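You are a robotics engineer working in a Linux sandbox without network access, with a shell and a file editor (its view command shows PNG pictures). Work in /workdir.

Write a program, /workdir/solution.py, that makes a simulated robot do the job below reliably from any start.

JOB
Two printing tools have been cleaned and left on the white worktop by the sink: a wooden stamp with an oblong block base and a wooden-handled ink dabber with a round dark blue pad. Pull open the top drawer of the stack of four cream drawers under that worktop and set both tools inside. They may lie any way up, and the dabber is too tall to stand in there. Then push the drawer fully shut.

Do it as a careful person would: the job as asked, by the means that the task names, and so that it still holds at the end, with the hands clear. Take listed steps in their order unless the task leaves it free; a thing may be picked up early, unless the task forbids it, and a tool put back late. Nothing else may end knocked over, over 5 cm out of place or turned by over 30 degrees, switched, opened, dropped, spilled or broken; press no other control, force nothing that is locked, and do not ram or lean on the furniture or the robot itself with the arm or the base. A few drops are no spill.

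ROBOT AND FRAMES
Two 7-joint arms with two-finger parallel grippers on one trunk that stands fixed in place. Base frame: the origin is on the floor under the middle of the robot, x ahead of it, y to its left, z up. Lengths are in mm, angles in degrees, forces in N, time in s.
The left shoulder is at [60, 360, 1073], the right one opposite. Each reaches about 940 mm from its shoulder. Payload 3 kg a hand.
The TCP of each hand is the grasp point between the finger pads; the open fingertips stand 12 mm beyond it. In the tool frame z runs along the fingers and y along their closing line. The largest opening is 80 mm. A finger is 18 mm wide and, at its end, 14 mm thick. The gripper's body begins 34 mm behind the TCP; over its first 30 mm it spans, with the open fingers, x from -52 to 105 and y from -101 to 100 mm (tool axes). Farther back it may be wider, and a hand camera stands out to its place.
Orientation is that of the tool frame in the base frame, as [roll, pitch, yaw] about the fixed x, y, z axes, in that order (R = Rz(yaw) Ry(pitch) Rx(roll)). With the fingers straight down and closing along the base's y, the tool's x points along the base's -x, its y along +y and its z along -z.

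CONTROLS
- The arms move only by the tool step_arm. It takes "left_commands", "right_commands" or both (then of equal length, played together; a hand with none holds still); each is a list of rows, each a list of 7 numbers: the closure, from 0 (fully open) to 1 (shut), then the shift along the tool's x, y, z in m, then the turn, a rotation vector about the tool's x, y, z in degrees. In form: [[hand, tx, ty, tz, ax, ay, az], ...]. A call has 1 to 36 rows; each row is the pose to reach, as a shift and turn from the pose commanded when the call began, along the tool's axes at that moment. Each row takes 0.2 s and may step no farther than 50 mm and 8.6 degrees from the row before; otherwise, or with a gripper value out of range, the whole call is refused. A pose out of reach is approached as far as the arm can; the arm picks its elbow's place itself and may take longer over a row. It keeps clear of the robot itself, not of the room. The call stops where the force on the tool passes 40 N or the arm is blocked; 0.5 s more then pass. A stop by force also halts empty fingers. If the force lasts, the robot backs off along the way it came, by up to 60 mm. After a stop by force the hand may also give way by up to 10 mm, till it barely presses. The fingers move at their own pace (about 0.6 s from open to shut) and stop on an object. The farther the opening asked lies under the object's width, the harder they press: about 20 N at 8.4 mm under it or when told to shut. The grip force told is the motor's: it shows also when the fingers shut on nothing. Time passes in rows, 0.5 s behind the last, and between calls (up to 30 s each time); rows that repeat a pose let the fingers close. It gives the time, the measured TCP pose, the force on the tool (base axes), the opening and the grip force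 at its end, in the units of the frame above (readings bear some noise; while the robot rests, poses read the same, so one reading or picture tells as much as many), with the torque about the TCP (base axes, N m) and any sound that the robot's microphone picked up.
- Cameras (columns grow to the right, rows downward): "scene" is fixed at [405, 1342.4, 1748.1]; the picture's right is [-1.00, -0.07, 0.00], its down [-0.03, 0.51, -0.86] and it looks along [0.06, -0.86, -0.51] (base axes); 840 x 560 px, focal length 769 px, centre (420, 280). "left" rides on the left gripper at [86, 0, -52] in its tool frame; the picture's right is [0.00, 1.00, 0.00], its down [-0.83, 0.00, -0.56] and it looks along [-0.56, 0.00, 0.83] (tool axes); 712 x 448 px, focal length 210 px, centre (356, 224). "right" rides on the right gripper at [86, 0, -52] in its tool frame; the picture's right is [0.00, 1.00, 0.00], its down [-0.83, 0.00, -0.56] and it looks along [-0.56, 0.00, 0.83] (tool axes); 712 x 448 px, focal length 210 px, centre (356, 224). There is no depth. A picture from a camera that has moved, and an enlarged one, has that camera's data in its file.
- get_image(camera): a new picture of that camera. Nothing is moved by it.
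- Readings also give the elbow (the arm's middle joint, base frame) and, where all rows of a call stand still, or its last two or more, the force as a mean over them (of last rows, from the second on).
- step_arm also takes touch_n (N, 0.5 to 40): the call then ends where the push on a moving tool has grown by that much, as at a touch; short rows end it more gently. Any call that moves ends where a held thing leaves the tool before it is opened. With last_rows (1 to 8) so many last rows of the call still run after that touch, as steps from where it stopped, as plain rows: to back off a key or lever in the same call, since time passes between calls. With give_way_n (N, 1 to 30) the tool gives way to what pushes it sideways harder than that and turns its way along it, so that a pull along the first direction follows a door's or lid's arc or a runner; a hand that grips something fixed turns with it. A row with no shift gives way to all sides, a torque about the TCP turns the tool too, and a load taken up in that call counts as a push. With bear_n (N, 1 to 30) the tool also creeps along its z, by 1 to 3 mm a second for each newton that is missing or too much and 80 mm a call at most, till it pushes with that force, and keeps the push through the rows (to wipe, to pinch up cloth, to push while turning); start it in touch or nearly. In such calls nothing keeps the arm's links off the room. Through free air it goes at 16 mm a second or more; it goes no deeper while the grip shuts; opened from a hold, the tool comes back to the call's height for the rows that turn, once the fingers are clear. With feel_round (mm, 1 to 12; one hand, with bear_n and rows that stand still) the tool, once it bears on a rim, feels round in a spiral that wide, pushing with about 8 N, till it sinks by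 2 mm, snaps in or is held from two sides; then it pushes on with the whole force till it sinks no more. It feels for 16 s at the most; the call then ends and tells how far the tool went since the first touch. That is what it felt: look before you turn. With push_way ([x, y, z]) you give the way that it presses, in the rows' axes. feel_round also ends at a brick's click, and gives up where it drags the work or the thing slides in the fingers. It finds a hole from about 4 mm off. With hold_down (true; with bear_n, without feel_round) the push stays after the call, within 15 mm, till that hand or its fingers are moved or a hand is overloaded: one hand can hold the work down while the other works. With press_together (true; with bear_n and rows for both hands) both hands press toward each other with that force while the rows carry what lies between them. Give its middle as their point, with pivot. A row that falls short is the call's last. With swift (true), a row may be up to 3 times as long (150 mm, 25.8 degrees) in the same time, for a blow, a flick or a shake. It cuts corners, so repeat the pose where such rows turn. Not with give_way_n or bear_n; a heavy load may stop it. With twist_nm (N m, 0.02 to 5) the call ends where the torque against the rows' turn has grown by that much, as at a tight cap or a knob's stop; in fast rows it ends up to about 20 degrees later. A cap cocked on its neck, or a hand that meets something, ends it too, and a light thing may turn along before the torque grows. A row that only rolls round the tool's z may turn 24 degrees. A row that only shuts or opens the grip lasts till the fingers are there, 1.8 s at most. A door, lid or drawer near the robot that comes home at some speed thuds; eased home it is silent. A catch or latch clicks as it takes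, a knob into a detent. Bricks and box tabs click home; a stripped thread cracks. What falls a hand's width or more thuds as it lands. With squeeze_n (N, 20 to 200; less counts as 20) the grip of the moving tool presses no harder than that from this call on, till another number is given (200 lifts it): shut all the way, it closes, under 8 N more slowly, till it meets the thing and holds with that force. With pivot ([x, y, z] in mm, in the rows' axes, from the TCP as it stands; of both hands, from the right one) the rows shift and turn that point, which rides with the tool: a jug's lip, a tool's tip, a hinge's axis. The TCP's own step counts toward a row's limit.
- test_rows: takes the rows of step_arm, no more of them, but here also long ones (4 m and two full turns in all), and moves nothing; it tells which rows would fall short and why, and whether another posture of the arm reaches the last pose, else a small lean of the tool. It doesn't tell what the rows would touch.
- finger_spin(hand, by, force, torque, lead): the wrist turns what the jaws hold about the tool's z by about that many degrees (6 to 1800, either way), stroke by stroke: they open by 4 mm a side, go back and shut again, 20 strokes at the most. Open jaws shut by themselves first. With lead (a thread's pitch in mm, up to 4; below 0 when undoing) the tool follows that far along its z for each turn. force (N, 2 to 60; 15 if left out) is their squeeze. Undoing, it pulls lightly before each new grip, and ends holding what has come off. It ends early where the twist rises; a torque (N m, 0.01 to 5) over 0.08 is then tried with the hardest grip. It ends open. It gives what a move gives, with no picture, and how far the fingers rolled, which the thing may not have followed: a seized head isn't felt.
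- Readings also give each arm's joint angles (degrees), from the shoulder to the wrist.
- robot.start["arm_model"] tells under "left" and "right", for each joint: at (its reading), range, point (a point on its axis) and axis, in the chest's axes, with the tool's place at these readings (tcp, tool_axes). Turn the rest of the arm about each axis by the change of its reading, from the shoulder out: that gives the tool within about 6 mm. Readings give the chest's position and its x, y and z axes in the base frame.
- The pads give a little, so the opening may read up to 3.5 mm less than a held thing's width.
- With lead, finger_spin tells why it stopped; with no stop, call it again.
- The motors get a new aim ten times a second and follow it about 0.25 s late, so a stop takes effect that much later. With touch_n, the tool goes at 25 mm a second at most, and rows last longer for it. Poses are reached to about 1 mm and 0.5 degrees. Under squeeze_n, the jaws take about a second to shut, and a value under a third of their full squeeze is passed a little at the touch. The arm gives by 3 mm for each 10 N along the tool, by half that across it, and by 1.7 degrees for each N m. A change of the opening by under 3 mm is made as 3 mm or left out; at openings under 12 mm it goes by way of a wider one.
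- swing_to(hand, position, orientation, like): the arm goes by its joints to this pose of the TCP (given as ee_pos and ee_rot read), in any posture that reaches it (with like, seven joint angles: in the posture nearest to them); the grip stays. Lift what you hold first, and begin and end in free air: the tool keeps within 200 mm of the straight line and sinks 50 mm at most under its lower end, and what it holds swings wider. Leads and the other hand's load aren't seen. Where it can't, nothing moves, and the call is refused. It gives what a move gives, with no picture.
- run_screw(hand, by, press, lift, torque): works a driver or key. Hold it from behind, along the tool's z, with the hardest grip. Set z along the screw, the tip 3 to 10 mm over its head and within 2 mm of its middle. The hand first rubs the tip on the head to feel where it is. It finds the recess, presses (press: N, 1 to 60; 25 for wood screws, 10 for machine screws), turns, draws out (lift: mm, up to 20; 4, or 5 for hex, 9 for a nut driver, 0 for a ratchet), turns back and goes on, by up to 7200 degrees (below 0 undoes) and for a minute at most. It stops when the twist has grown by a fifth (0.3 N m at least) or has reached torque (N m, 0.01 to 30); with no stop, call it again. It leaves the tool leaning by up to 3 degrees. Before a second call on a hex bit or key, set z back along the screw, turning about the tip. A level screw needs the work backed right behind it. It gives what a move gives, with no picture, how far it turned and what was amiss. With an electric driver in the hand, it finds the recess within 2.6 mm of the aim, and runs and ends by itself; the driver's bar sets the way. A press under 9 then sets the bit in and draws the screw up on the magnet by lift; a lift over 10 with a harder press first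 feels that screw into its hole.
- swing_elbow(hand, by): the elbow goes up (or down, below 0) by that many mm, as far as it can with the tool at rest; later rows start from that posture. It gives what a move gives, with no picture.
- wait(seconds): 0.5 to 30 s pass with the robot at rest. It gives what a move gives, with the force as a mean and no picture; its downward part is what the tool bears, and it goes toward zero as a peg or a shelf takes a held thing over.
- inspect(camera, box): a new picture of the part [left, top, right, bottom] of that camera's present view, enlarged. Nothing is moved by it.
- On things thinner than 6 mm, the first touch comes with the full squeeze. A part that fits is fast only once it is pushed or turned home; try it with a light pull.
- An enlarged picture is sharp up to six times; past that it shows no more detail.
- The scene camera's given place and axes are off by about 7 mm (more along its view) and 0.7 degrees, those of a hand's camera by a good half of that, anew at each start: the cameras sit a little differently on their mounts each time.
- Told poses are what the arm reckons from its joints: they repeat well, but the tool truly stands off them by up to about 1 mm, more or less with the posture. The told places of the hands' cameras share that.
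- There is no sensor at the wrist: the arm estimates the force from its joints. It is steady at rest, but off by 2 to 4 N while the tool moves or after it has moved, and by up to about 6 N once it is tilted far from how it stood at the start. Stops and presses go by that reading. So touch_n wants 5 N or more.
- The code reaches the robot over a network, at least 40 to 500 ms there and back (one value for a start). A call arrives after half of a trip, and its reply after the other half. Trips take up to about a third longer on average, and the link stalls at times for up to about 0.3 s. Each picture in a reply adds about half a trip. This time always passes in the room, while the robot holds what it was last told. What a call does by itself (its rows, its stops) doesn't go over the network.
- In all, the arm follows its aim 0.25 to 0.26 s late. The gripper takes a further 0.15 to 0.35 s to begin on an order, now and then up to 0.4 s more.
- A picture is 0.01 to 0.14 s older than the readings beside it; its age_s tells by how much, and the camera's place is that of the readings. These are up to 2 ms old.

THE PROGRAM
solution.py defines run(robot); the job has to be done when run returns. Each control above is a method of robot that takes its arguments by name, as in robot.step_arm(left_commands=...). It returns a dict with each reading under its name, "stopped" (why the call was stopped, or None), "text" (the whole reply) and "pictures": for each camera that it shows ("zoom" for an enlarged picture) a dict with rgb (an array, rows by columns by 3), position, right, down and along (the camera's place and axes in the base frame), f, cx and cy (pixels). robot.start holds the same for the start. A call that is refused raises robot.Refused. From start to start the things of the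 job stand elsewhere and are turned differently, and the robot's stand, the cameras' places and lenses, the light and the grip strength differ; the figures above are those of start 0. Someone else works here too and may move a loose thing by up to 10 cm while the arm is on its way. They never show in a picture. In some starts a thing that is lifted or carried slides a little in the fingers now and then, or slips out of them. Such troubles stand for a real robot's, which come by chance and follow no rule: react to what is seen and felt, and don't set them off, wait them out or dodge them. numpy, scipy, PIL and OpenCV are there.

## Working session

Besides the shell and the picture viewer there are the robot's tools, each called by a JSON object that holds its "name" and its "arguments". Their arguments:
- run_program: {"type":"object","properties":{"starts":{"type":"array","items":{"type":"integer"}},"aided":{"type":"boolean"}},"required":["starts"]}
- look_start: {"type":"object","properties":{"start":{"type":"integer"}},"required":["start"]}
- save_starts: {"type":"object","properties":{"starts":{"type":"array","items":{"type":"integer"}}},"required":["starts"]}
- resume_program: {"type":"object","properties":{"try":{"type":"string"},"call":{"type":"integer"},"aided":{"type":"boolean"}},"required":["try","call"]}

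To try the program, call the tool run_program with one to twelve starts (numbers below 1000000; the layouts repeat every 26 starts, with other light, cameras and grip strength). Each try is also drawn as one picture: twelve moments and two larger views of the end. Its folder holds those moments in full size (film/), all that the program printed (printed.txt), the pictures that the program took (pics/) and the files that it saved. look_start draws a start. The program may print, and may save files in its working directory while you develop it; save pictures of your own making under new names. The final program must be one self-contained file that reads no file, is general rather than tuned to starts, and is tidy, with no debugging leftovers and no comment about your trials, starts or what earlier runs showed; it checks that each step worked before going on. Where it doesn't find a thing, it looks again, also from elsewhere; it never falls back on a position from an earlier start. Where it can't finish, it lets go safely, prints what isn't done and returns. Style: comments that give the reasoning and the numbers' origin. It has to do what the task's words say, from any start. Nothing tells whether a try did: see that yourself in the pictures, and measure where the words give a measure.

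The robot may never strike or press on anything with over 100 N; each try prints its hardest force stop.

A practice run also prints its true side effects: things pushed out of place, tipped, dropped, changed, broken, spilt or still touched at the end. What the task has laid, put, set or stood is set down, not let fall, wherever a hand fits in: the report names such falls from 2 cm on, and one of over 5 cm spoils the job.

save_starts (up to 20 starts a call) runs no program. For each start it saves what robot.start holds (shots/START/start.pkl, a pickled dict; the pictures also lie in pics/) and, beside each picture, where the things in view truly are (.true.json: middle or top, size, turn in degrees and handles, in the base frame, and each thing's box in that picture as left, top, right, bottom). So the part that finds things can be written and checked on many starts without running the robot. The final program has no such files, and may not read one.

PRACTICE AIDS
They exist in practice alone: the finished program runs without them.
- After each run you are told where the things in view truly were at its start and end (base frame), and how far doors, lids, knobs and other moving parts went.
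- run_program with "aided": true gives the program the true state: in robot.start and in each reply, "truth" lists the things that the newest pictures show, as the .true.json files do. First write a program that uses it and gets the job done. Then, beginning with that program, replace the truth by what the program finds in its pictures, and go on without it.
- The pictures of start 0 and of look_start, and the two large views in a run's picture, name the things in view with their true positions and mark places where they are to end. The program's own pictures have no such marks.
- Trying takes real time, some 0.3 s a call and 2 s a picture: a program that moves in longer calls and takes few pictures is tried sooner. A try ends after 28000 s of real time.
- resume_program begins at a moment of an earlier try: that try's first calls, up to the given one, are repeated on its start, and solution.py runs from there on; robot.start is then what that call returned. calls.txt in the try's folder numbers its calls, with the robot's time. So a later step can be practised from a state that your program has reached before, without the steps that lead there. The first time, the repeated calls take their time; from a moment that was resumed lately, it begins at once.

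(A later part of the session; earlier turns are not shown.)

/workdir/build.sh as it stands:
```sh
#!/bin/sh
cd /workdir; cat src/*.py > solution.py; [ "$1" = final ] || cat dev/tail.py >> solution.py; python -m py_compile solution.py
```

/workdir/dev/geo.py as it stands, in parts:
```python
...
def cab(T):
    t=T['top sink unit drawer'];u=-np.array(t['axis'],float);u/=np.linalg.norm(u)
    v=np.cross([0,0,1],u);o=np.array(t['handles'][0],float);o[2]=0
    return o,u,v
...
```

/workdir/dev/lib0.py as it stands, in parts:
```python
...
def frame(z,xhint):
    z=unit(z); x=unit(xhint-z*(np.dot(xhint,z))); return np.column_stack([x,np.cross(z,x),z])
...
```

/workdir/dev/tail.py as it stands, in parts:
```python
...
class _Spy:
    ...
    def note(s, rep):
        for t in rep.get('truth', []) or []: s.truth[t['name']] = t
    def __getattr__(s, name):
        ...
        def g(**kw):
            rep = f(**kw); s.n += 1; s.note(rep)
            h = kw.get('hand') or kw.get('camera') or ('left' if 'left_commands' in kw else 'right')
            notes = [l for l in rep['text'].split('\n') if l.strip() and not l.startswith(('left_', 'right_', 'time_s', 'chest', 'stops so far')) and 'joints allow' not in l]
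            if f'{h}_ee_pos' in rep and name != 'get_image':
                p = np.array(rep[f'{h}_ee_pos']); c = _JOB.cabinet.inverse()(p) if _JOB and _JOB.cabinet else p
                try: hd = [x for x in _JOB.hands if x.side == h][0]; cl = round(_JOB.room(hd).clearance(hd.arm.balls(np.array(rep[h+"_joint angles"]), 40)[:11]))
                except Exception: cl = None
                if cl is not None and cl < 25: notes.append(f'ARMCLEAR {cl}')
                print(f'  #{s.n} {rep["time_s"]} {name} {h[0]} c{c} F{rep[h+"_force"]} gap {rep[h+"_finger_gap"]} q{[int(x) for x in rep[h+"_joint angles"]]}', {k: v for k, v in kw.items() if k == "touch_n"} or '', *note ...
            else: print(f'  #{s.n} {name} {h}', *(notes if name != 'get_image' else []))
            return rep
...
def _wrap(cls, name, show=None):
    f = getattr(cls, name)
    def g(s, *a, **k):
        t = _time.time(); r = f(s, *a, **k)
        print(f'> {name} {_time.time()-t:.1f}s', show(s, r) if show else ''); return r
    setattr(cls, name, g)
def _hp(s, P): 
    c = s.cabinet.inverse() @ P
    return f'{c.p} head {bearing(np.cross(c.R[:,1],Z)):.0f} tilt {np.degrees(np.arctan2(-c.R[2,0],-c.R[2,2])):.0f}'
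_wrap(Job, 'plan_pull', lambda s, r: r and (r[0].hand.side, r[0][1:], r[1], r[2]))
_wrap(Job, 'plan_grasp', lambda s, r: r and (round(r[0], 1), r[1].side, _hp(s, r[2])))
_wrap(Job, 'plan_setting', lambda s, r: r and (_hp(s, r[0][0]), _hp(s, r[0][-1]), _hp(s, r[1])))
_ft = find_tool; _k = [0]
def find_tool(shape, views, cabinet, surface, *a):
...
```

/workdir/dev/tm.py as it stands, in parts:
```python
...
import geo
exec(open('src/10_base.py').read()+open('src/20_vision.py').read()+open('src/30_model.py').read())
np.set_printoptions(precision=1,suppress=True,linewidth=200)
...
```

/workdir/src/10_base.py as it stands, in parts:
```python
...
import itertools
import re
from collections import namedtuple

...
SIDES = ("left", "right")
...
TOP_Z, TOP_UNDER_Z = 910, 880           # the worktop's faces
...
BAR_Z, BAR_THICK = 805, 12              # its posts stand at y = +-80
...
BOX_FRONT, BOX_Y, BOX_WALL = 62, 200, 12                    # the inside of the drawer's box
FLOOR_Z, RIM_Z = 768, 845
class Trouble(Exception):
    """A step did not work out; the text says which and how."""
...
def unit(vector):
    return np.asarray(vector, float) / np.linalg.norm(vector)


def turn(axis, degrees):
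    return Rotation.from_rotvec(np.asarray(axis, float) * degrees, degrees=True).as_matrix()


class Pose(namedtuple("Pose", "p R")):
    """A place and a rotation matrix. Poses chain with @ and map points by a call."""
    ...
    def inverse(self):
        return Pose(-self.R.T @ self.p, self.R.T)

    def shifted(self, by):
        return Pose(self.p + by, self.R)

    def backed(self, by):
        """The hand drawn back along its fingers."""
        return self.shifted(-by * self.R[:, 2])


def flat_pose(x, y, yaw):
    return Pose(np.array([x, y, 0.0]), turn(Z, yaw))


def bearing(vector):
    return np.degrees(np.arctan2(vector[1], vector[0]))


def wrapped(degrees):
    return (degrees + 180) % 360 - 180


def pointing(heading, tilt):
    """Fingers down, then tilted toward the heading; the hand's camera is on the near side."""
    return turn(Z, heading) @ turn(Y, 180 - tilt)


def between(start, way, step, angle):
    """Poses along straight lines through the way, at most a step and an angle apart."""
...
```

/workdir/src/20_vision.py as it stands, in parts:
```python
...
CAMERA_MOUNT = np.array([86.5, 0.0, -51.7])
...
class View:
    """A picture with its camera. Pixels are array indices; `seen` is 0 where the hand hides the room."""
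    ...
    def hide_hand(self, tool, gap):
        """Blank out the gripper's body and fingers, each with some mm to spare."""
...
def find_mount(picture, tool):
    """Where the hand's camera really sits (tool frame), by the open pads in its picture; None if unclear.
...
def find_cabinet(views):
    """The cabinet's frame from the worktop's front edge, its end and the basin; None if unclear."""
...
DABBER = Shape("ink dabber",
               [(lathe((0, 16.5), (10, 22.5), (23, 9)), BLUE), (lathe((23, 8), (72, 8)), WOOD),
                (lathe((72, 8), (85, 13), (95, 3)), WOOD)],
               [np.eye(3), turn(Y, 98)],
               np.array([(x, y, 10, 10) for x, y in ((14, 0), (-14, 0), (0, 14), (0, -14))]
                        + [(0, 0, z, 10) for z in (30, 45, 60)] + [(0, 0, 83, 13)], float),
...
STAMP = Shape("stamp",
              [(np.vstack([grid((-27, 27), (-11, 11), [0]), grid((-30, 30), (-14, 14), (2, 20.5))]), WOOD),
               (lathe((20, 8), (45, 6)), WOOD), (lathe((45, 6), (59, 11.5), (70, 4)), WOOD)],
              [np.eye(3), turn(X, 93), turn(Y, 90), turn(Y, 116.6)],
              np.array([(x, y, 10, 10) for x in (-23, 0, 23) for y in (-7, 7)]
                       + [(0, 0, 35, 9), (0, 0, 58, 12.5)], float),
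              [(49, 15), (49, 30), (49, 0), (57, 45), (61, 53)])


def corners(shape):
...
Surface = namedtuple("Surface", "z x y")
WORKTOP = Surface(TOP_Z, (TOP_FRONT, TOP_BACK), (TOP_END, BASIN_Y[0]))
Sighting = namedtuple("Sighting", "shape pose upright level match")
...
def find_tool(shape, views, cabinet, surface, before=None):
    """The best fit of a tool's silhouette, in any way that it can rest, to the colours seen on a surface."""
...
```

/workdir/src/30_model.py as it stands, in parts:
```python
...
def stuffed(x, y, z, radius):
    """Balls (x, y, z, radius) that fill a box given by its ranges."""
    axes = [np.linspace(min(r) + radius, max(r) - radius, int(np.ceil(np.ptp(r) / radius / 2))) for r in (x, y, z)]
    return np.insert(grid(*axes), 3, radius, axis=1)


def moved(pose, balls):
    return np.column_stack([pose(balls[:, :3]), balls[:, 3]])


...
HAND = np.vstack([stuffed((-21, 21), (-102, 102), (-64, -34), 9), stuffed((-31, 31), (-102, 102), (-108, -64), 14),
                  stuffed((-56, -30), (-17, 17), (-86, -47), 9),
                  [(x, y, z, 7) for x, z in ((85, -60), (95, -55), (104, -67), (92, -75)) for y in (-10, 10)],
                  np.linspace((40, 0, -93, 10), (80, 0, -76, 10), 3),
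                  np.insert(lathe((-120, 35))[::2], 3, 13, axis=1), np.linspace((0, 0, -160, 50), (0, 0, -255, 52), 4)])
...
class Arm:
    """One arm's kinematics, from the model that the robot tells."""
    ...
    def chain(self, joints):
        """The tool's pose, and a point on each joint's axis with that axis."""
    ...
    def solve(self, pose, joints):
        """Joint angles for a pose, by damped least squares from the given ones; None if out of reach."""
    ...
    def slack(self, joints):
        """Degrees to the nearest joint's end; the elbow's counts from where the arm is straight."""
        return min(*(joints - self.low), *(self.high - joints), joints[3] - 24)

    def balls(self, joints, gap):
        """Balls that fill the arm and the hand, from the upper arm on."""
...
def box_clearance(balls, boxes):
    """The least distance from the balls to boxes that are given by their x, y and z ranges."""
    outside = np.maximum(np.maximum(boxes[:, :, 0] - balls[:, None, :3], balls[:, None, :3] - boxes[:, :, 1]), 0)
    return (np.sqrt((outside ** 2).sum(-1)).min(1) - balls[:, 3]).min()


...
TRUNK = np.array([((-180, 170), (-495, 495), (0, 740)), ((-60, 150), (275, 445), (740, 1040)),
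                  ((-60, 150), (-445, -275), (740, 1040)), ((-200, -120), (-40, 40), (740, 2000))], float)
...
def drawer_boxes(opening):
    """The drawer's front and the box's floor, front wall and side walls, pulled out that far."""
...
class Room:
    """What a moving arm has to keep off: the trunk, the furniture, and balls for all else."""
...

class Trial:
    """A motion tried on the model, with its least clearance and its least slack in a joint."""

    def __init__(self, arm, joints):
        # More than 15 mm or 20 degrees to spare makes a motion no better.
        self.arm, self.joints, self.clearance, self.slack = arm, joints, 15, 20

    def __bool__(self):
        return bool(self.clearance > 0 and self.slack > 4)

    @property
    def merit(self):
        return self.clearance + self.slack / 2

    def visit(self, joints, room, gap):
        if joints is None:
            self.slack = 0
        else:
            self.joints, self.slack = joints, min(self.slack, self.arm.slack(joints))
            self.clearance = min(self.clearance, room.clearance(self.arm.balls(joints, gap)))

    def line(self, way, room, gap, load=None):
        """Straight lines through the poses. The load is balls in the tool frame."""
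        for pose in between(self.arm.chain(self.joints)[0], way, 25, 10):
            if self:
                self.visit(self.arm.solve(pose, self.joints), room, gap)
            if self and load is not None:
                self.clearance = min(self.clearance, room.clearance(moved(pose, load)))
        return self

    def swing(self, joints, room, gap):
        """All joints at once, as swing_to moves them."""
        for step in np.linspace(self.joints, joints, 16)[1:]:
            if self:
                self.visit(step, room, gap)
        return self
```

```bash
cd /workdir && python - <<'EOF'
p='src/30_model.py';s=open(p).read()
s=s.replace('''        """Degrees to the nearest joint's end; the elbow's counts from where the arm is straight."""
        return min(*(joints - self.low), *(self.high - joints), joints[3] - 24)''','''        """Degrees to the nearest joint's end. The elbow's last ones, before the arm is straight, count half."""
        return min(*(joints - self.low), *(self.high - joints), (joints[3] - 22) / 2)''')
old=s[s.index('class Trial:'):]
new='''class Trial:
    """A motion tried on the model, with its least clearance and its least slack in a joint."""

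    def __init__(self, arm, joints):
        # More than 15 mm or 20 degrees to spare makes a motion no better.
        self.arm, self.joints, self.clearance, self.slack = arm, joints, 15, 20

    def __bool__(self):
        return bool(self.clearance > 0 and self.slack > 4)

    @property
    def merit(self):
        return self.clearance + self.slack / 2

    @property
    def pose(self):
        return self.arm.chain(self.joints)[0]

    def visit(self, joints, room, gap, margin=0):
        if joints is None:
            self.slack = 0
        else:
            self.joints, self.slack = joints, min(self.slack, self.arm.slack(joints))
            self.clearance = min(self.clearance, room.clearance(self.arm.balls(joints, gap)) - margin)

    def line(self, way, room, gap, load=None):
        """This motion, then straight lines through the poses. The load is balls in the tool frame."""
        more = copy.copy(self)
        for pose in between(self.pose, way, 25, 10) if self else ():
            more.visit(self.arm.solve(pose, more.joints), room, gap)
            if load is not None:
                more.clearance = min(more.clearance, room.clearance(moved(pose, load)))
            if not more:
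                break
        return more

    def swing(self, joints, room, gap):
        """This motion, then all joints at once. A swing is fast, so it gets 20 mm more room."""
        more = copy.copy(self)
        for step in np.linspace(self.joints, joints, 16)[1:]:
            if more:
                more.visit(step, room, gap, 20)
        return more


'''
s=s.replace(old,new);open(p,'w').write(s)
EOF
cat > src/40_hand.py <<'EOF'
# ---------------------------------------------------------------------------------- the hands

OPEN = 80
CRUISE_Z = 1120     # a hand this high, camera and all, passes over the standing tools


def raised(pose, z):
    return pose.shifted(max(z - pose.p[2], 0) * Z)


class Hand:
    """One arm of the real robot. Rows count from the commanded pose, so that is kept as `aim`."""

    def __init__(self, robot, side):
        self.robot, self.side, self.arm = robot, side, Arm(robot.start, side)
        self.sign = 1 if side == "left" else -1
        self.read(robot.start)
        self.aim, self.closure, self.mount, self.home = self.pose, 0.0, None, self.joints

    def read(self, reply):
        rotation = Rotation.from_euler("xyz", reply[f"{self.side}_ee_rot"], degrees=True).as_matrix()
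        self.pose = Pose(np.array(reply[f"{self.side}_ee_pos"], float), rotation)
        self.joints, self.gap = np.array(reply[f"{self.side}_joint angles"], float), reply[f"{self.side}_finger_gap"]

    def order(self, control, **arguments):
        try:
            return getattr(self.robot, control)(**arguments)
        except self.robot.Refused as refusal:
            raise Trouble(f"{control} was refused for the {self.side} hand ({refusal})") from None

    def trial(self):
        return Trial(self.arm, self.joints)

    def rows(self, poses):
        steps = [self.aim.inverse() @ pose for pose in poses]
        rows = [np.r_[self.closure, s.p / 1000, Rotation.from_matrix(s.R).as_rotvec(degrees=True)] for s in steps]
        return {f"{self.side}_commands": np.array(rows).tolist()}

    def reaches(self, way):
        """Whether the robot itself finds the way within reach and clear of its body."""
        reply = self.order("test_rows", **self.rows(between(self.aim, way, 45, 8)[:36]))
        return "fall short: row" not in reply["text"]

    def play(self, poses, **options):
        """Run rows. True if they ended at the touch asked for; any other early end is trouble."""
        for k in range(0, len(poses), 36):
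            reply = self.order("step_arm", **self.rows(poses[k:k + 36]), **options)
            self.read(reply)
            self.aim = poses[k:k + 36][-1]
            if reply["stopped"] or ("out of reach" in reply["text"] and np.linalg.norm(self.pose.p - self.aim.p) > 4):
                self.aim = self.pose
                if "as much as was asked" in (reply["stopped"] or ""):
                    return True
                raise Trouble(f"the {self.side} hand stopped early ({reply['stopped'] or 'out of reach'})")
        return False

    def move(self, way, step=35):
        """Straight lines; a row's rest at each corner keeps the arm from cutting it."""
        poses = []
        for start, end in zip([self.aim, *way], way):
            poses += between(start, [end], step, 7) + [end]
        self.play(poses)

    def feel(self, way, force):
        """Go slowly till the push has grown by that force. True if it has."""
        return self.play(between(self.aim, way, 4, 2), touch_n=force)

    def back_out(self, way):
        """Go back to the start of a way, from wherever on it the hand is."""
        corners = np.array([pose.p for pose in way])
        apart = np.linalg.norm(corners - self.pose.p, axis=1)
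        detours = apart[:-1] + apart[1:] - np.linalg.norm(np.diff(corners, axis=0), axis=1)
        self.move(way[detours.argmin()::-1], step=25)

    def rise(self):
        """Go up to cruising height; an arm that is too short for that draws in as it goes."""
        if self.aim.p[2] < CRUISE_Z - 5:
            inward = unit((self.arm.points[1] - self.aim.p) * (1, 1, 0))
            ways = [[raised(self.aim, CRUISE_Z).shifted(draw * inward)] for draw in (0, 40, 80)]
            self.move(next((way for way in ways if self.reaches(way)), ways[-1]), step=20)

    def swing(self, joints):
        """Go by the joints, in legs so short that swing_to has no cause to leave the way that was tried."""
        legs = int(np.abs(joints - self.joints).max() // 50) + 1
        for stop in np.linspace(self.joints, joints, legs + 1)[1:]:
            pose = self.arm.chain(stop)[0]
            orientation = Rotation.from_matrix(pose.R).as_euler("xyz", degrees=True)
            reply = self.order("swing_to", hand=self.side, position=pose.p.tolist(), orientation=orientation.tolist(),
                               like=stop.tolist())
            self.read(reply)
            self.aim = self.pose
            if reply["stopped"] or np.linalg.norm(self.pose.p - pose.p) > 20:
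                raise Trouble(f"the {self.side} arm did not finish its swing ({reply['stopped']})")

    def set_gap(self, gap):
        """Open the fingers that far; at 0 they hold with 40 N, which wood and steel bear well."""
        if self.closure != 1 - gap / OPEN:
            self.closure = 1 - gap / OPEN
            self.play([self.aim] * 3, squeeze_n=40)

    @property
    def holds(self):
        """Bar and handles are 12 to 27 mm thick, and the pads give by up to 3.5 mm."""
        return self.closure == 1 and 7 < self.gap < 35

    def look(self, picture=None):
        if picture is None:
            picture = self.order("get_image", camera=self.side)["pictures"][self.side]
        if self.mount is None and self.gap > OPEN - 2:
            self.mount = find_mount(picture, self.pose)
        view = View(picture, self.pose(CAMERA_MOUNT if self.mount is None else self.mount))
        view.hide_hand(self.pose, self.gap)
        return view


EOF
cat > src/50_job.py <<'EOF'
# ------------------------------------------------------------------------------------ the job

# 300 mm leave room to lean the hand while it lays the dabber down; under 230 mm it no longer
# fits between the worktop and the drawer's front.
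OPENINGS = (230, 250, 275, 300)
BAR_GAP = 40        # the fingers' opening round the bar
HANDLE_Z = 50       # both tools have their handle this far over their foot
# Joint angles from which the search for a posture at the bar starts: elbow up, wrist flipped,
# since only then can the fingers point level so far below the shoulder.
BAR_POSTURES = np.array([(45, 45, 5, 115, -135, 70, 70), (25, 50, 35, 115, -135, 90, 60)], float)

# How a hand takes the bar: its place along the bar, its slant to the side and its last pitch.
BarGrip = namedtuple("BarGrip", "hand along slant pitch")
# A way to slide the drawer: the grip, the joint angles from which to go in, the opening to reach.
Slide = namedtuple("Slide", "merit grip gate opening")
# A way to take a tool: the hand, the tool's sighting, the grasp, and that motion as tried.
Pick = namedtuple("Pick", "merit hand seen grasp trial")
# A way to set a held tool down: to just over the surface, then on to where the hand lets go.
Setting = namedtuple("Setting", "merit way release")


def ranked(plans):
    return sorted(plans, key=lambda plan: -plan[0])


class Job:
    def __init__(self, robot):
        self.robot = robot
        self.hands = [Hand(robot, side) for side in SIDES]
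        self.cabinet = None
        self.opening = 0        # how far out the hand last felt the drawer's bar
        self.shut_at = None     # the same reading at the first grip, when it was shut
        self.drawer_shut = True
        self.tools = {}         # the latest sighting of each tool, by name

    # The room and the ways through it.

    def other(self, hand):
        return self.hands[hand is self.hands[0]]

    def room(self, hand, opening=None, without=None):
        """The room as a hand meets it: with the other arm at home, and it and the tools padded."""
        other = self.other(hand)
        things = [other.arm.balls(other.home, OPEN) + (0, 0, 0, 10)]
        things += [moved(seen.pose, seen.shape.balls) + (0, 0, 0, 6)
                   for seen in self.tools.values() if seen.shape is not without]
        return Room(self.cabinet, self.opening if opening is None else opening, np.vstack(things))

    def facing(self, x, y, z, tilt, heading=0):
        """A pose of the hand, given in the cabinet's frame."""
        return self.cabinet @ Pose(np.array([x, y, z], float), pointing(heading, tilt))

    def choose_homes(self):
        """Park each arm high and near its own shoulder, off the walls and out of the other's way."""
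        for hand in self.hands:
            room, plans = self.room(hand), []
            for x, y in itertools.product((330, 290), (400, 340, 280)):
                way = [Pose(np.array([x, hand.sign * y, 1280.0]), pointing(0, 0))]
                trial = hand.trial().line(way, room, OPEN)
                if trial:
                    spare = min(room.clearance(hand.arm.balls(trial.joints, OPEN)), 110)
                    plans.append((trial.merit + spare / 2 + (x + y) / 10, way))
            if not plans:
                raise Trouble(f"there is no free way to park the {hand.side} arm")
            hand.move(ranked(plans)[0][1])
            hand.home = hand.joints

    def send_home(self, hand):
        """Swing home, so that the arm has the same posture each time; first go higher if need be."""
        if np.abs(hand.joints - hand.home).max() < 10:
            return
        hand.rise()
        room, home = self.room(hand), hand.arm.chain(hand.home)[0]
        for way in ([], [raised(hand.aim, 1200)], [raised(hand.aim, 1200), home]):
            if hand.trial().line(way, room, OPEN).swing(hand.home, room, OPEN):
                try:
                    hand.move(way)
                    return hand.swing(hand.home)
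                except Trouble as trouble:
                    print(f"Trying another way home: {trouble}.")
        if not hand.trial().line([home], room, OPEN):
            raise Trouble(f"there is no free way home for the {hand.side} arm")
        hand.move([home])

    def park(self):
        for hand in self.hands:
            self.send_home(hand)

    # Looking.

    def view_from(self, poses):
        """A picture from the easiest of those poses, by either hand; a hand that is out goes on."""
        plans = []
        for hand, pose in itertools.product(self.hands, poses):
            trial = hand.trial().line([pose], self.room(hand), OPEN)
            if trial:
                plans.append((trial.merit - np.linalg.norm(pose.p - hand.pose.p) / 100, hand, pose))
        if not plans:
            return None
        _, hand, pose = ranked(plans)[0]
        self.send_home(self.other(hand))
        hand.move([pose])
        return hand.look()

    def views(self, surface):
        """Pictures of the worktop or of the open drawer's floor: from over its middle, then from each side."""
        if surface is WORKTOP:
            ys, z, leans = (30, -110, 170), 1170, ((100, 5), (100, 20), (40, 15))
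        else:
            ys, z, leans = (0, -90, 90), CRUISE_Z, ((-90, -10), (-110, 0))
        for y in ys:
            view = self.view_from([self.facing(x, y, z, tilt) for x, tilt in leans])
            if view:
                yield view

    def drawer_floor(self):
        """The part of it that shows; from in front one sees some 60 mm in under the worktop."""
        return Surface(FLOOR_Z, (BOX_FRONT - self.opening, 60), (-BOX_Y, BOX_Y))

    def search(self, shapes, surface, views):
        """Look for tools on a surface, in one view after the other. Returns those not seen."""
        for view in views if shapes else ():
            sightings = [find_tool(shape, [view], self.cabinet, surface) for shape in shapes]
            self.tools.update({seen.shape.name: seen for seen in sightings if seen})
            shapes = [shape for shape, seen in zip(shapes, sightings) if not seen]
            if not shapes:
                break
        return shapes

    def find_the_things(self):
        views = [hand.look(self.robot.start["pictures"][hand.side]) for hand in self.hands]
        self.cabinet = find_cabinet(views)
        # Straight up and then back is free wherever the hands start, and widens their view.
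        for shift in (80 * Z, -80 * X):
            if self.cabinet is None:
                for hand in self.hands:
                    hand.move([hand.aim.shifted(shift)])
                    hand.home = hand.joints
                views += [hand.look() for hand in self.hands]
                self.cabinet = find_cabinet(views)
        if self.cabinet is None:
            raise Trouble("the worktop was not found")
        self.choose_homes()
        # From over the worktop its edge stands against the floor, and the tools are in view.
        closer = self.views(WORKTOP)
        first = list(itertools.islice(closer, 1))
        self.cabinet = find_cabinet(views + first * 2) or self.cabinet
        if len(self.search(TOOLS, WORKTOP, itertools.chain(first, closer, views))) == len(TOOLS):
            raise Trouble("neither tool was found on the worktop")

    # The drawer.

    def bar_pose(self, grip, opening):
        """The hand on the bar, a finger above and one below, its camera to the arm's own side.

        It starts nearly level, under the worktop's edge, and rolls up round the bar on the way
        out, which lifts it over the robot's platform; past 44 degrees it would meet the front."""
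        sign = grip.hand.sign
        level = turn(Z, sign * grip.slant) @ np.column_stack([sign * Y, sign * Z, X])
        pitch = np.clip(10 + opening / 5, 10, grip.pitch)
        return self.cabinet @ Pose(np.array([-opening, sign * grip.along, BAR_Z]), turn(Y, pitch) @ level)

    def way_off_bar(self, grip, opening):
        """From the bar back, up past the drawer's front and to the gate, where the arm may swing."""
        clear = self.bar_pose(grip, opening).backed(55)
        return [clear, raised(clear, 1010), self.bar_pose(grip, 140).shifted(290 * Z)]

    def way_of_slide(self, grip, start, end):
        return [self.bar_pose(grip, opening) for opening in np.linspace(start, end, 9)[1:]]

    def plan_slides(self, ends):
        """Ways to slide the drawer from where it is to one of those openings, the best first.

        Each is worked out from the shut drawer outward, as that is the hardest place to reach;
        an arm that goes back along a way passes through the same postures."""
        plans = []
        for hand, along, slant, pitch, posture in itertools.product(self.hands, (0, -40, 40), (0, -10), (30, 44), BAR_POSTURES):
            grip, exits = BarGrip(hand, along, slant, pitch), {}
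            joints = hand.arm.solve(self.bar_pose(grip, 0), posture)
            if joints is None:
                continue
            pull = Trial(hand.arm, joints)
            for opening in sorted({*range(0, int(max(self.opening, *ends)), 40), self.opening, *ends}):
                room = self.room(hand, opening)
                pull = pull.line([self.bar_pose(grip, opening)], room, BAR_THICK)
                if not pull or box_clearance(moved(self.cabinet, stuffed(*drawer_boxes(opening)[0], 9)), TRUNK) < 15:
                    break
                if opening in (self.opening, *ends):
                    gate = pull.line(self.way_off_bar(grip, opening), room, BAR_GAP)
                    home = gate.swing(hand.home, room, BAR_GAP)
                    if home:
                        exits[opening] = (home.merit, gate.joints)
                    elif opening == self.opening:
                        break
            if self.opening in exits:
                merit, gate = exits[self.opening]
                plans += [Slide(end / 2 + merit + exits[end][0] - abs(along) / 20, grip, gate, end) for end in ends if end in exits]
        return ranked(plans)

    def take_bar(self, grip):
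        hand = grip.hand
        # The pads are 18 mm long, so a bar that they miss lies at least 12 mm farther in.
        for deeper in (0, 12, 24):
            touched = hand.feel([self.bar_pose(grip, self.opening - deeper)], 10)
            if touched:
                # The bar has met the hand's root, or the tips the front: it lies nearer than thought.
                hand.move([hand.aim.backed(20)], step=10)
            hand.set_gap(0)
            if hand.holds:
                self.opening = -self.cabinet.inverse()(hand.pose.p)[0]
                return
            hand.set_gap(BAR_GAP)
            if touched:
                break
        raise Trouble("the drawer's bar was not caught")

    def slide(self, plan):
        """Take the bar, slide the drawer as planned, let go and go home."""
        grip, hand, end = plan.grip, plan.grip.hand, plan.opening
        hand.set_gap(BAR_GAP)
        hand.swing(plan.gate)
        way = self.way_off_bar(grip, self.opening)[::-1]
        if not hand.trial().line(way + [self.bar_pose(grip, self.opening)], self.room(hand), BAR_GAP).merit > 0:
            raise Trouble(f"the {hand.side} arm came to its gate in another posture")
        try:
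            hand.move(way)
            self.take_bar(grip)
            if self.shut_at is None:
                self.shut_at = self.opening
            self.drawer_shut = False
            # The robot keeps its own distance from its platform, so ask how far it will go.
            while end > OPENINGS[0] and not hand.reaches(self.way_of_slide(grip, self.opening, end) + self.way_off_bar(grip, end)[:2]):
                end -= 10
            try:
                # The runners take 5 N, so 15 N is a stop. To be sure of meeting the one at shut, aim past it.
                stopped = hand.feel(self.way_of_slide(grip, self.opening, end or self.shut_at - 15), 15)
            finally:
                self.opening = -self.cabinet.inverse()(hand.pose.p)[0]
            if not hand.holds:
                raise Trouble("the bar slipped out of the fingers")
            # The bar's place between the pads differs by some mm from grip to grip.
            self.drawer_shut = end == 0 and stopped and self.opening < self.shut_at + 8
        finally:
            hand.set_gap(BAR_GAP)
            hand.back_out(self.way_off_bar(grip, self.opening)[::-1] + [self.bar_pose(grip, self.opening)])

    def work_drawer(self, ends, done):
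        """Slide the drawer toward one of those openings till it is done, with another grip each time."""
        tried = []
        while not done() and len(tried) < 3:
            self.park()
            plans = self.plan_slides(ends)
            if not plans:
                raise Trouble("there is no room to slide the drawer far enough from where the robot stands")
            plan = next((plan for plan in plans if plan.grip not in tried), plans[0])
            tried.append(plan.grip)
            try:
                self.slide(plan)
            except Trouble as trouble:
                print(f"At the drawer: {trouble}.")
            self.send_home(plan.grip.hand)
            plan.grip.hand.set_gap(OPEN)
        if not done():
            raise Trouble(f"the drawer stays {self.opening:.0f} mm out")

    def open_drawer(self):
        self.work_drawer(OPENINGS, lambda: self.opening > OPENINGS[0] - 8)

    def shut_drawer(self):
        self.work_drawer([0], lambda: self.drawer_shut)

    # The tools.

    def grasps(self, hand, seen):
        """Hand poses that take a tool by its handle with the fingers side by side, and their costs."""
        ahead = bearing(self.cabinet.R[:, 0])
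        if seen.upright:
            outward = bearing(seen.pose.p - hand.arm.points[1])
            headings, holds = [*(ahead + np.array([0, -15, 15, -30, 30, -55, 55])), outward], seen.shape.holds
        else:
            headings = bearing(seen.pose.R[:, 2]) + np.array([0, 180])
            holds = [(HANDLE_Z, tilt) for tilt in (0, 15, -15, 30, -30, 45)]
        for heading, (rank, (height, tilt)) in itertools.product(headings, enumerate(holds)):
            place = seen.pose(height * Z)
            # The fingertips stand 12 mm beyond the grasp point and have to clear the surface.
            place[2] = max(place[2], seen.level + 18)
            yield abs(wrapped(heading - ahead)) / 15 + 2 * rank, Pose(place, pointing(heading, tilt))

    @staticmethod
    def way_to_grasp(grasp):
        """A hover, the place from which to look again, and the grasp."""
        near = grasp.backed(100)
        return [raised(near, CRUISE_Z - 30), near, grasp]

    def plan_pick(self, sightings):
        """The best way to take one of these tools, if possible in a grip that can put it into the drawer."""
        plans = []
        for hand, seen in itertools.product(self.hands, sightings):
            room = self.room(hand, without=seen.shape)
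            for cost, grasp in self.grasps(hand, seen):
                trial = hand.trial().line(self.way_to_grasp(grasp), room, OPEN)
                lifted = trial.line([grasp.shifted(40 * Z)], room, OPEN)
                if lifted:
                    # The stamp goes first: it stays put, while the dabber may roll into its place.
                    merit = lifted.merit - cost - np.linalg.norm(grasp.p - hand.arm.points[1]) / 100 + 3 * (seen.shape is STAMP)
                    plans.append(Pick(merit, hand, seen, grasp, trial))
        plans = ranked(plans)
        for plan in plans[:12]:
            if self.plan_setting(plan.hand, plan.trial, plan.seen, plan.grasp.inverse() @ plan.seen.pose, self.drawer_floor()):
                return plan
        return plans[0] if plans else None

    def follow(self, hand, seen, grasp, limit):
        """Look at a tool again. Returns the new sighting and the grasp shifted along with it."""
        surface = WORKTOP if seen.level == TOP_Z else self.drawer_floor()
        again = find_tool(seen.shape, [hand.look()], self.cabinet, surface, seen)
        if again is None or again.pose.R[:, 2] @ seen.pose.R[:, 2] < np.cos(np.radians(20)):
            raise Trouble(f"the {seen.shape.name} is no longer as it was seen")
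        self.tools[seen.shape.name] = again
        shift = (again.pose(HANDLE_Z * Z) - seen.pose(HANDLE_Z * Z)) * (1, 1, 0)
        if np.linalg.norm(shift) > limit:
            raise Trouble(f"the {seen.shape.name} is {np.linalg.norm(shift):.0f} mm from where it was seen")
        return again, grasp.shifted(shift)

    def pick(self, hand, seen, grasp):
        """Take a tool, looking again on the way in, as someone may have moved it. Returns its pose in the hand."""
        hand.move(self.way_to_grasp(grasp)[:2])
        seen, grasp = self.follow(hand, seen, grasp, 20)
        hand.move([grasp.backed(60), grasp], step=15)
        seen, grasp = self.follow(hand, seen, grasp, 15)
        hand.move([grasp], step=5)
        hand.set_gap(0)
        if not hand.holds:
            raise Trouble(f"the fingers missed the {seen.shape.name}")
        # The fingers have drawn the handle to their middle.
        held = hand.pose.inverse() @ seen.pose
        return held.shifted(-held(HANDLE_Z * Z)[1] * Y)

    def settings(self, shape, held, tilt, lay, surface):
        """Groups of poses for setting a held tool down: a cost, and pairs of the first touch and the release."""
        points = held(corners(shape))
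        if surface is WORKTOP:
            xs, ys = (100, 150, 200), (-150, -50, 50, 150)
        else:
            xs, ys = range(-30, int(surface.x[0]) + 30, -15), (-85, 85)
        turns = [(0, lean) for lean in (-35, -25, -15, -5)] if lay else [(h, tilt) for h in (0, -30, 30, -60, 60, -90, 90, 180)]
        for (heading, lean), y in itertools.product(turns, ys):
            height = -(points @ pointing(0, lean)[2]).min()
            touches = [self.facing(x, y, surface.z + height, lean, heading) for x in xs]
            if lay:
                # Pressed down from there, the dabber turns in the fingers about its pad's rim, so
                # the hand keeps its distance from that rim; 19 mm up, the handle is as good as lying.
                rim = np.hypot(np.linalg.norm(held.p) - 10, 23)
                ahead = np.sqrt(rim ** 2 - 19 ** 2) - np.sqrt(max(rim ** 2 - height ** 2, 0))
                yield lean / 2, [(touch, touch.shifted(self.cabinet.R @ (ahead, 0, 19 - height))) for touch in touches]
            else:
                yield abs(heading) / 30, [(touch, touch.shifted(-2 * Z)) for touch in touches]

    def plan_setting(self, hand, start, seen, held, surface):
        """The best way, after the trial `start`, to set a held tool on a free place of a surface; None if there is none."""
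        shape, grasp = seen.shape, start.pose
        room, load = self.room(hand, without=shape), moved(held, shape.balls)
        tilt = np.degrees(np.arctan2(-grasp.R[2, 0], -grasp.R[2, 2]))
        lay = shape is DABBER and seen.upright and surface is not WORKTOP

        def clearance(poses):
            return min(room.clearance(moved(poses[1], HAND)), room.clearance(moved(poses[0].shifted(18 * Z), load)), 15)

        plans = []
        for cost, group in self.settings(shape, held, tilt, lay, surface):
            touch, release = max(group, key=clearance)
            near = touch.shifted(18 * Z)
            # Low over the worktop if the other tool allows it, and turned late if the wrist does.
            for lift, late in itertools.product((35, 115), (True, False)):
                up = raised(grasp, TOP_Z + lift - (held(corners(shape)) @ grasp.R[2]).min())
                over = raised(near, up.p[2])
                way = [up, Pose(over.p, up.R) if late else over, over, near]
                trial = Trial(hand.arm, start.joints).line(way[:1], room, 25).line(way[1:], room, 25, load)
                if trial and trial.clearance > 2 and trial.slack > 8 * late:
                    merit = min(trial.clearance, clearance((touch, release))) + trial.slack / 2 - cost - lift / 20
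                    plans.append(Setting(merit, way, release))
                    break
        return ranked(plans)[0] if plans else None

    def stow(self, hand, seen, grasp):
        """Move a tool into the drawer, or first nearer if the grip that reaches it doesn't suit. Returns the surface."""
        try:
            held = self.pick(hand, seen, grasp)
            way = [hand.aim]
            try:
                for surface in (self.drawer_floor(), WORKTOP):
                    plan = self.plan_setting(hand, hand.trial(), seen, held, surface)
                    if plan:
                        break
                else:
                    raise Trouble(f"there is no way to set the {seen.shape.name} down")
                way += plan.way
                hand.move(plan.way[:1], step=12)
                hand.move(plan.way[1:], step=20)
                if not hand.holds:
                    raise Trouble(f"the {seen.shape.name} slipped out of the fingers")
                hand.feel([plan.release], 8)
                return surface
            except Trouble:
                if hand.holds and len(way) > 1:
                    # Never let it fall: put it back where it was taken.
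                    hand.back_out([way[0].shifted(18 * Z)] + way[1:])
                    hand.feel(way[:1], 8)
                raise
        finally:
            if hand.closure == 1:
                hand.set_gap(50)
            hand.rise()
            hand.set_gap(OPEN)

    def stowed(self, shape):
        seen = self.tools.get(shape.name)
        return seen is not None and seen.level == FLOOR_Z and not (shape is DABBER and seen.upright)

    def stow_tools(self):
        """Each round moves one tool and then looks where it is; spare rounds are for tools that moved or slipped."""
        for _ in range(10):
            waiting = [seen for seen in self.tools.values() if not self.stowed(seen.shape)]
            if not waiting:
                break
            self.park()
            plan = self.plan_pick(waiting)
            if plan is None:
                raise Trouble(f"the {' and the '.join(seen.shape.name for seen in waiting)} cannot be reached")
            try:
                surface = self.stow(plan.hand, plan.seen, plan.grasp)
            except Trouble as trouble:
                print(f"Looking again: {trouble}.")
                surface = WORKTOP
            del self.tools[plan.seen.shape.name]
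            unseen = [shape for shape in TOOLS if shape.name not in self.tools]
            for surface in (WORKTOP, self.drawer_floor())[::1 if surface is WORKTOP else -1]:
                unseen = self.search(unseen, surface, self.views(surface))

    def leave(self):
        """Shut the drawer, unless the dabber stands in its way, and take the hands away."""
        dabber = self.tools.get(DABBER.name)
        if not (dabber and dabber.level == FLOOR_Z and dabber.upright):
            self.shut_drawer()
        self.park()

    def undone(self):
        """What is left of the job."""
        left = [f"the {shape.name} does not lie in the drawer" for shape in TOOLS if not self.stowed(shape)]
        return left + ["the drawer is not shut"] * (not self.drawer_shut)


def run(robot):
    job = Job(robot)
    for steps in ((job.find_the_things, job.open_drawer, job.stow_tools), (job.leave,)):
        try:
            for step in steps:
                step()
        except Trouble as trouble:
            print(f"Giving up: {trouble}.")
    undone = job.undone()
    print(f"Not done: {'; '.join(undone)}." if undone else "Done: both tools are in the drawer and it is shut.")
EOF
python - <<'EOF'
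p='/workdir/src/20_vision.py';s=open(p).read()
s=s.replace('''(57, 45), (61, 53)])
''','''(57, 45), (61, 53)])
TOOLS = (STAMP, DABBER)
''');open(p,'w').write(s)
p='/workdir/src/10_base.py';s=open(p).read()
s=s.replace('import re\n','');open(p,'w').write(s)
p='/workdir/dev/tail.py';s=open(p).read()
a=s.index("_wrap(Job, 'plan_pull'");b=s.index("_ft = find_tool")
s=s[:a]+'''_wrap(Job, 'plan_slides', lambda s, r: r and (len(r), round(r[0].merit), r[0].grip.hand.side, r[0].grip[1:], r[0].gate, r[0].opening))
_wrap(Job, 'plan_pick', lambda s, r: r and (round(r.merit, 1), r.hand.side, r.seen.shape.name, _hp(s, r.grasp)))
_wrap(Job, 'plan_setting', lambda s, r: r and (round(r.merit, 1), _hp(s, r.way[0]), _hp(s, r.way[-1]), _hp(s, r.release)))
'''+s[b:]
s=s.replace("round(r[0].merit)","int(r[0].merit)").replace("round(r.merit, 1)","int(r.merit)")
s=s.replace("""            rep = f(**kw); s.n += 1; s.note(rep)""","""            s.n += 1
            try: rep = f(**kw)
            except s.Refused as e: print(f'  #{s.n} {name} REFUSED {e}'); raise
            s.note(rep)""")
open(p,'w').write(s)
EOF
cat > dev/tp2.py <<'EOF'
import sys,time,glob; sys.path.insert(0,'dev')
import geo
exec(''.join(open(f).read() for f in sorted(glob.glob('src/*.py'))))
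np.set_printoptions(precision=0,suppress=True,linewidth=200)
class Fake: pass
def hp(s, P): 
    c = s.cabinet.inverse() @ P
    return f'{c.p} h{bearing(np.cross(c.R[:,1],Z)):.0f} t{np.degrees(np.arctan2(-c.R[2,0],-c.R[2,2])):.0f}'
def fmove(self,way,step=0):
    for p in between(self.aim,way,25,10):
        q=self.arm.solve(p,self.joints); assert q is not None; self.joints=q
    if way: self.aim=self.pose=way[-1]
Hand.move=fmove
def fswing(self,q): self.joints=q;self.aim=self.pose=self.arm.chain(q)[0]
Hand.swing=fswing
Hand.reaches=lambda s,w: True
def setup(s):
    d,T=geo.load(s);o,u,vv=geo.cab(T);r=Fake();r.start=d;j=Job(r);j.cabinet=flat_pose(o[0],o[1],bearing(u))
    for sh,n in ((DABBER,'ink dabber'),(STAMP,'thank you stamp')):
        j.tools[sh.name]=Sighting(sh,flat_pose(*T[n]['centre'][:2],T[n]['yaw']).shifted(910*Z),True,910,1)
    return j
def fwd(j,p):
    h=p.grip.hand;t=Trial(h.arm,p.gate).line(j.way_off_bar(p.grip,j.opening)[::-1]+[j.bar_pose(p.grip,j.opening)],j.room(h),BAR_GAP);m0=t.merit
    for o in np.linspace(j.opening,p.opening,9)[1:]: t=t.line([j.bar_pose(p.grip,o)],j.room(h,o),12)
    t=t.line(j.way_off_bar(p.grip,p.opening),j.room(h,p.opening),40).swing(h.home,j.room(h,p.opening),40)
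    return f'{h.side} {p.grip[1:]} {p.gate} {p.opening} m{p.merit-p.opening/2:.0f} fwd {m0:.0f} {t.clearance:.0f} {t.slack:.0f}'
if __name__=='__main__':
  for s in map(int,sys.argv[1:]):
    j=setup(s);t=time.time()
    j.choose_homes();print(s,'homes',*[h.aim.p[:2] for h in j.hands],end=' ')
    p=j.plan_slides(OPENINGS);print(len(p),p and fwd(j,p[0]),f'{time.time()-t:.1f}s')
    if not p: continue
    j.opening=p[0].opening-1.
    left=dict(j.tools)
    while left:
        t=time.time();pk=j.plan_pick(list(left.values()))
        if not pk: print('    NO GRASP');break
        hand,se,g=pk.hand,pk.seen,pk.grasp;hand.move(j.way_to_grasp(g));held=g.inverse()@se.pose
        pl=j.plan_setting(hand,hand.trial(),se,held,j.drawer_floor())
        print('    ',se.shape.name,hand.side,round(pk.merit),hp(j,g),'->',pl and (round(pl.merit),round(pl.way[0].p[2]-g.p[2]),hp(j,pl.release)),f'{time.time()-t:.1f}s',flush=True)
        del left[se.shape.name]
        if pl: j.tools[se.shape.name]=Sighting(se.shape,pl.release@held,True,768,1);hand.move(pl.way)
        j.send_home(hand)
    t=time.time();p=j.plan_slides([0]);print('     shut',len(p),p and fwd(j,p[0]),f'{time.time()-t:.1f}s',flush=True)
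EOF
./build.sh; export OMP_NUM_THREADS=1 OPENBLAS_NUM_THREADS=1; (python dev/tp2.py $(seq 0 12) > /tmp/a.txt 2>&1 & python dev/tp2.py $(seq 13 25) > /tmp/b.txt 2>&1; wait); cat /tmp/a.txt /tmp/b.txt
```

```text
0 homes [330. 400.] [ 290. -340.] 0 [] 1.2s
1 homes [330. 400.] [ 330. -400.] 0 [] 1.3s
2 homes [330. 400.] [ 330. -400.] 0 [] 1.2s
3 homes [330. 400.] [ 330. -400.] 0 [] 1.3s
4 homes [330. 400.] [ 330. -280.] 0 [] 1.3s
5 homes [330. 400.] [ 330. -400.] 0 [] 1.3s
6 homes [330. 400.] [ 330. -340.] 0 [] 1.4s
7 homes [330. 400.] [ 330. -400.] 0 [] 1.5s
8 homes [330. 400.] [ 330. -340.] 0 [] 1.3s
9 homes [330. 400.] [ 330. -400.] 0 [] 1.1s
10 homes [330. 400.] [ 330. -280.] 0 [] 1.3s
11 homes [330. 400.] [ 330. -400.] 0 [] 1.0s
12 homes [330. 400.] [ 330. -400.] 0 [] 1.4s
13 homes [330. 400.] [ 330. -400.] 0 [] 1.3s
14 homes [330. 400.] [ 330. -340.] 0 [] 1.5s
15 homes [330. 400.] [ 330. -400.] 0 [] 0.5s
16 homes [330. 400.] [ 330. -400.] 0 [] 1.2s
17 homes [330. 400.] [ 330. -400.] 0 [] 1.2s
18 homes [330. 400.] [ 330. -400.] 0 [] 0.5s
19 homes [330. 400.] [ 330. -400.] 0 [] 1.3s
20 homes [330. 400.] [ 330. -400.] 0 [] 0.4s
21 homes [330. 400.] [ 330. -400.] 0 [] 1.2s
22 homes [330. 400.] [ 330. -400.] 0 [] 1.4s
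23 homes [330. 400.] [ 330. -400.] 0 [] 1.2s
24 homes [330. 400.] [ 330. -340.] 0 [] 1.3s
25 homes [330. 400.] [ 330. -400.] 0 [] 0.8s
```

```bash
cd /workdir && cat > /tmp/a.py <<'EOF'
exec(open('dev/tp2.py').read().split("if __name__")[0])
j=setup(2);j.choose_homes();h=j.hands[1]
grip=BarGrip(h,0,0,44);q=h.arm.solve(j.bar_pose(grip,0),BAR_POSTURES[0]);print(q)
t=Trial(h.arm,q);room=j.room(h,0)
t=t.line([j.bar_pose(grip,0)],room,12);print(t.clearance,t.slack)
t=t.line(j.way_off_bar(grip,0),room,40);print(t.clearance,t.slack)
t=t.swing(h.home,room,40);print(t.clearance,t.slack)
for g in (12,40):
  B=h.arm.balls(q,g);c=[room.clearance(b[None]) for b in B];k=np.argmin(c);print(c[k],k,j.cabinet.inverse()(B[k,:3]),B[k,3])
EOF
python /tmp/a.py
```

```text
[  40.   35.    2.  134. -137.   72.   81.]
14.311979700290067 20
14.311979700290067 19.385340832668078
14.311979700290067 19.385340832668078
14.311979700290067 12 [-26.  12. 904.] 9.0
14.311979700290067 12 [-26.  12. 904.] 9.0
```

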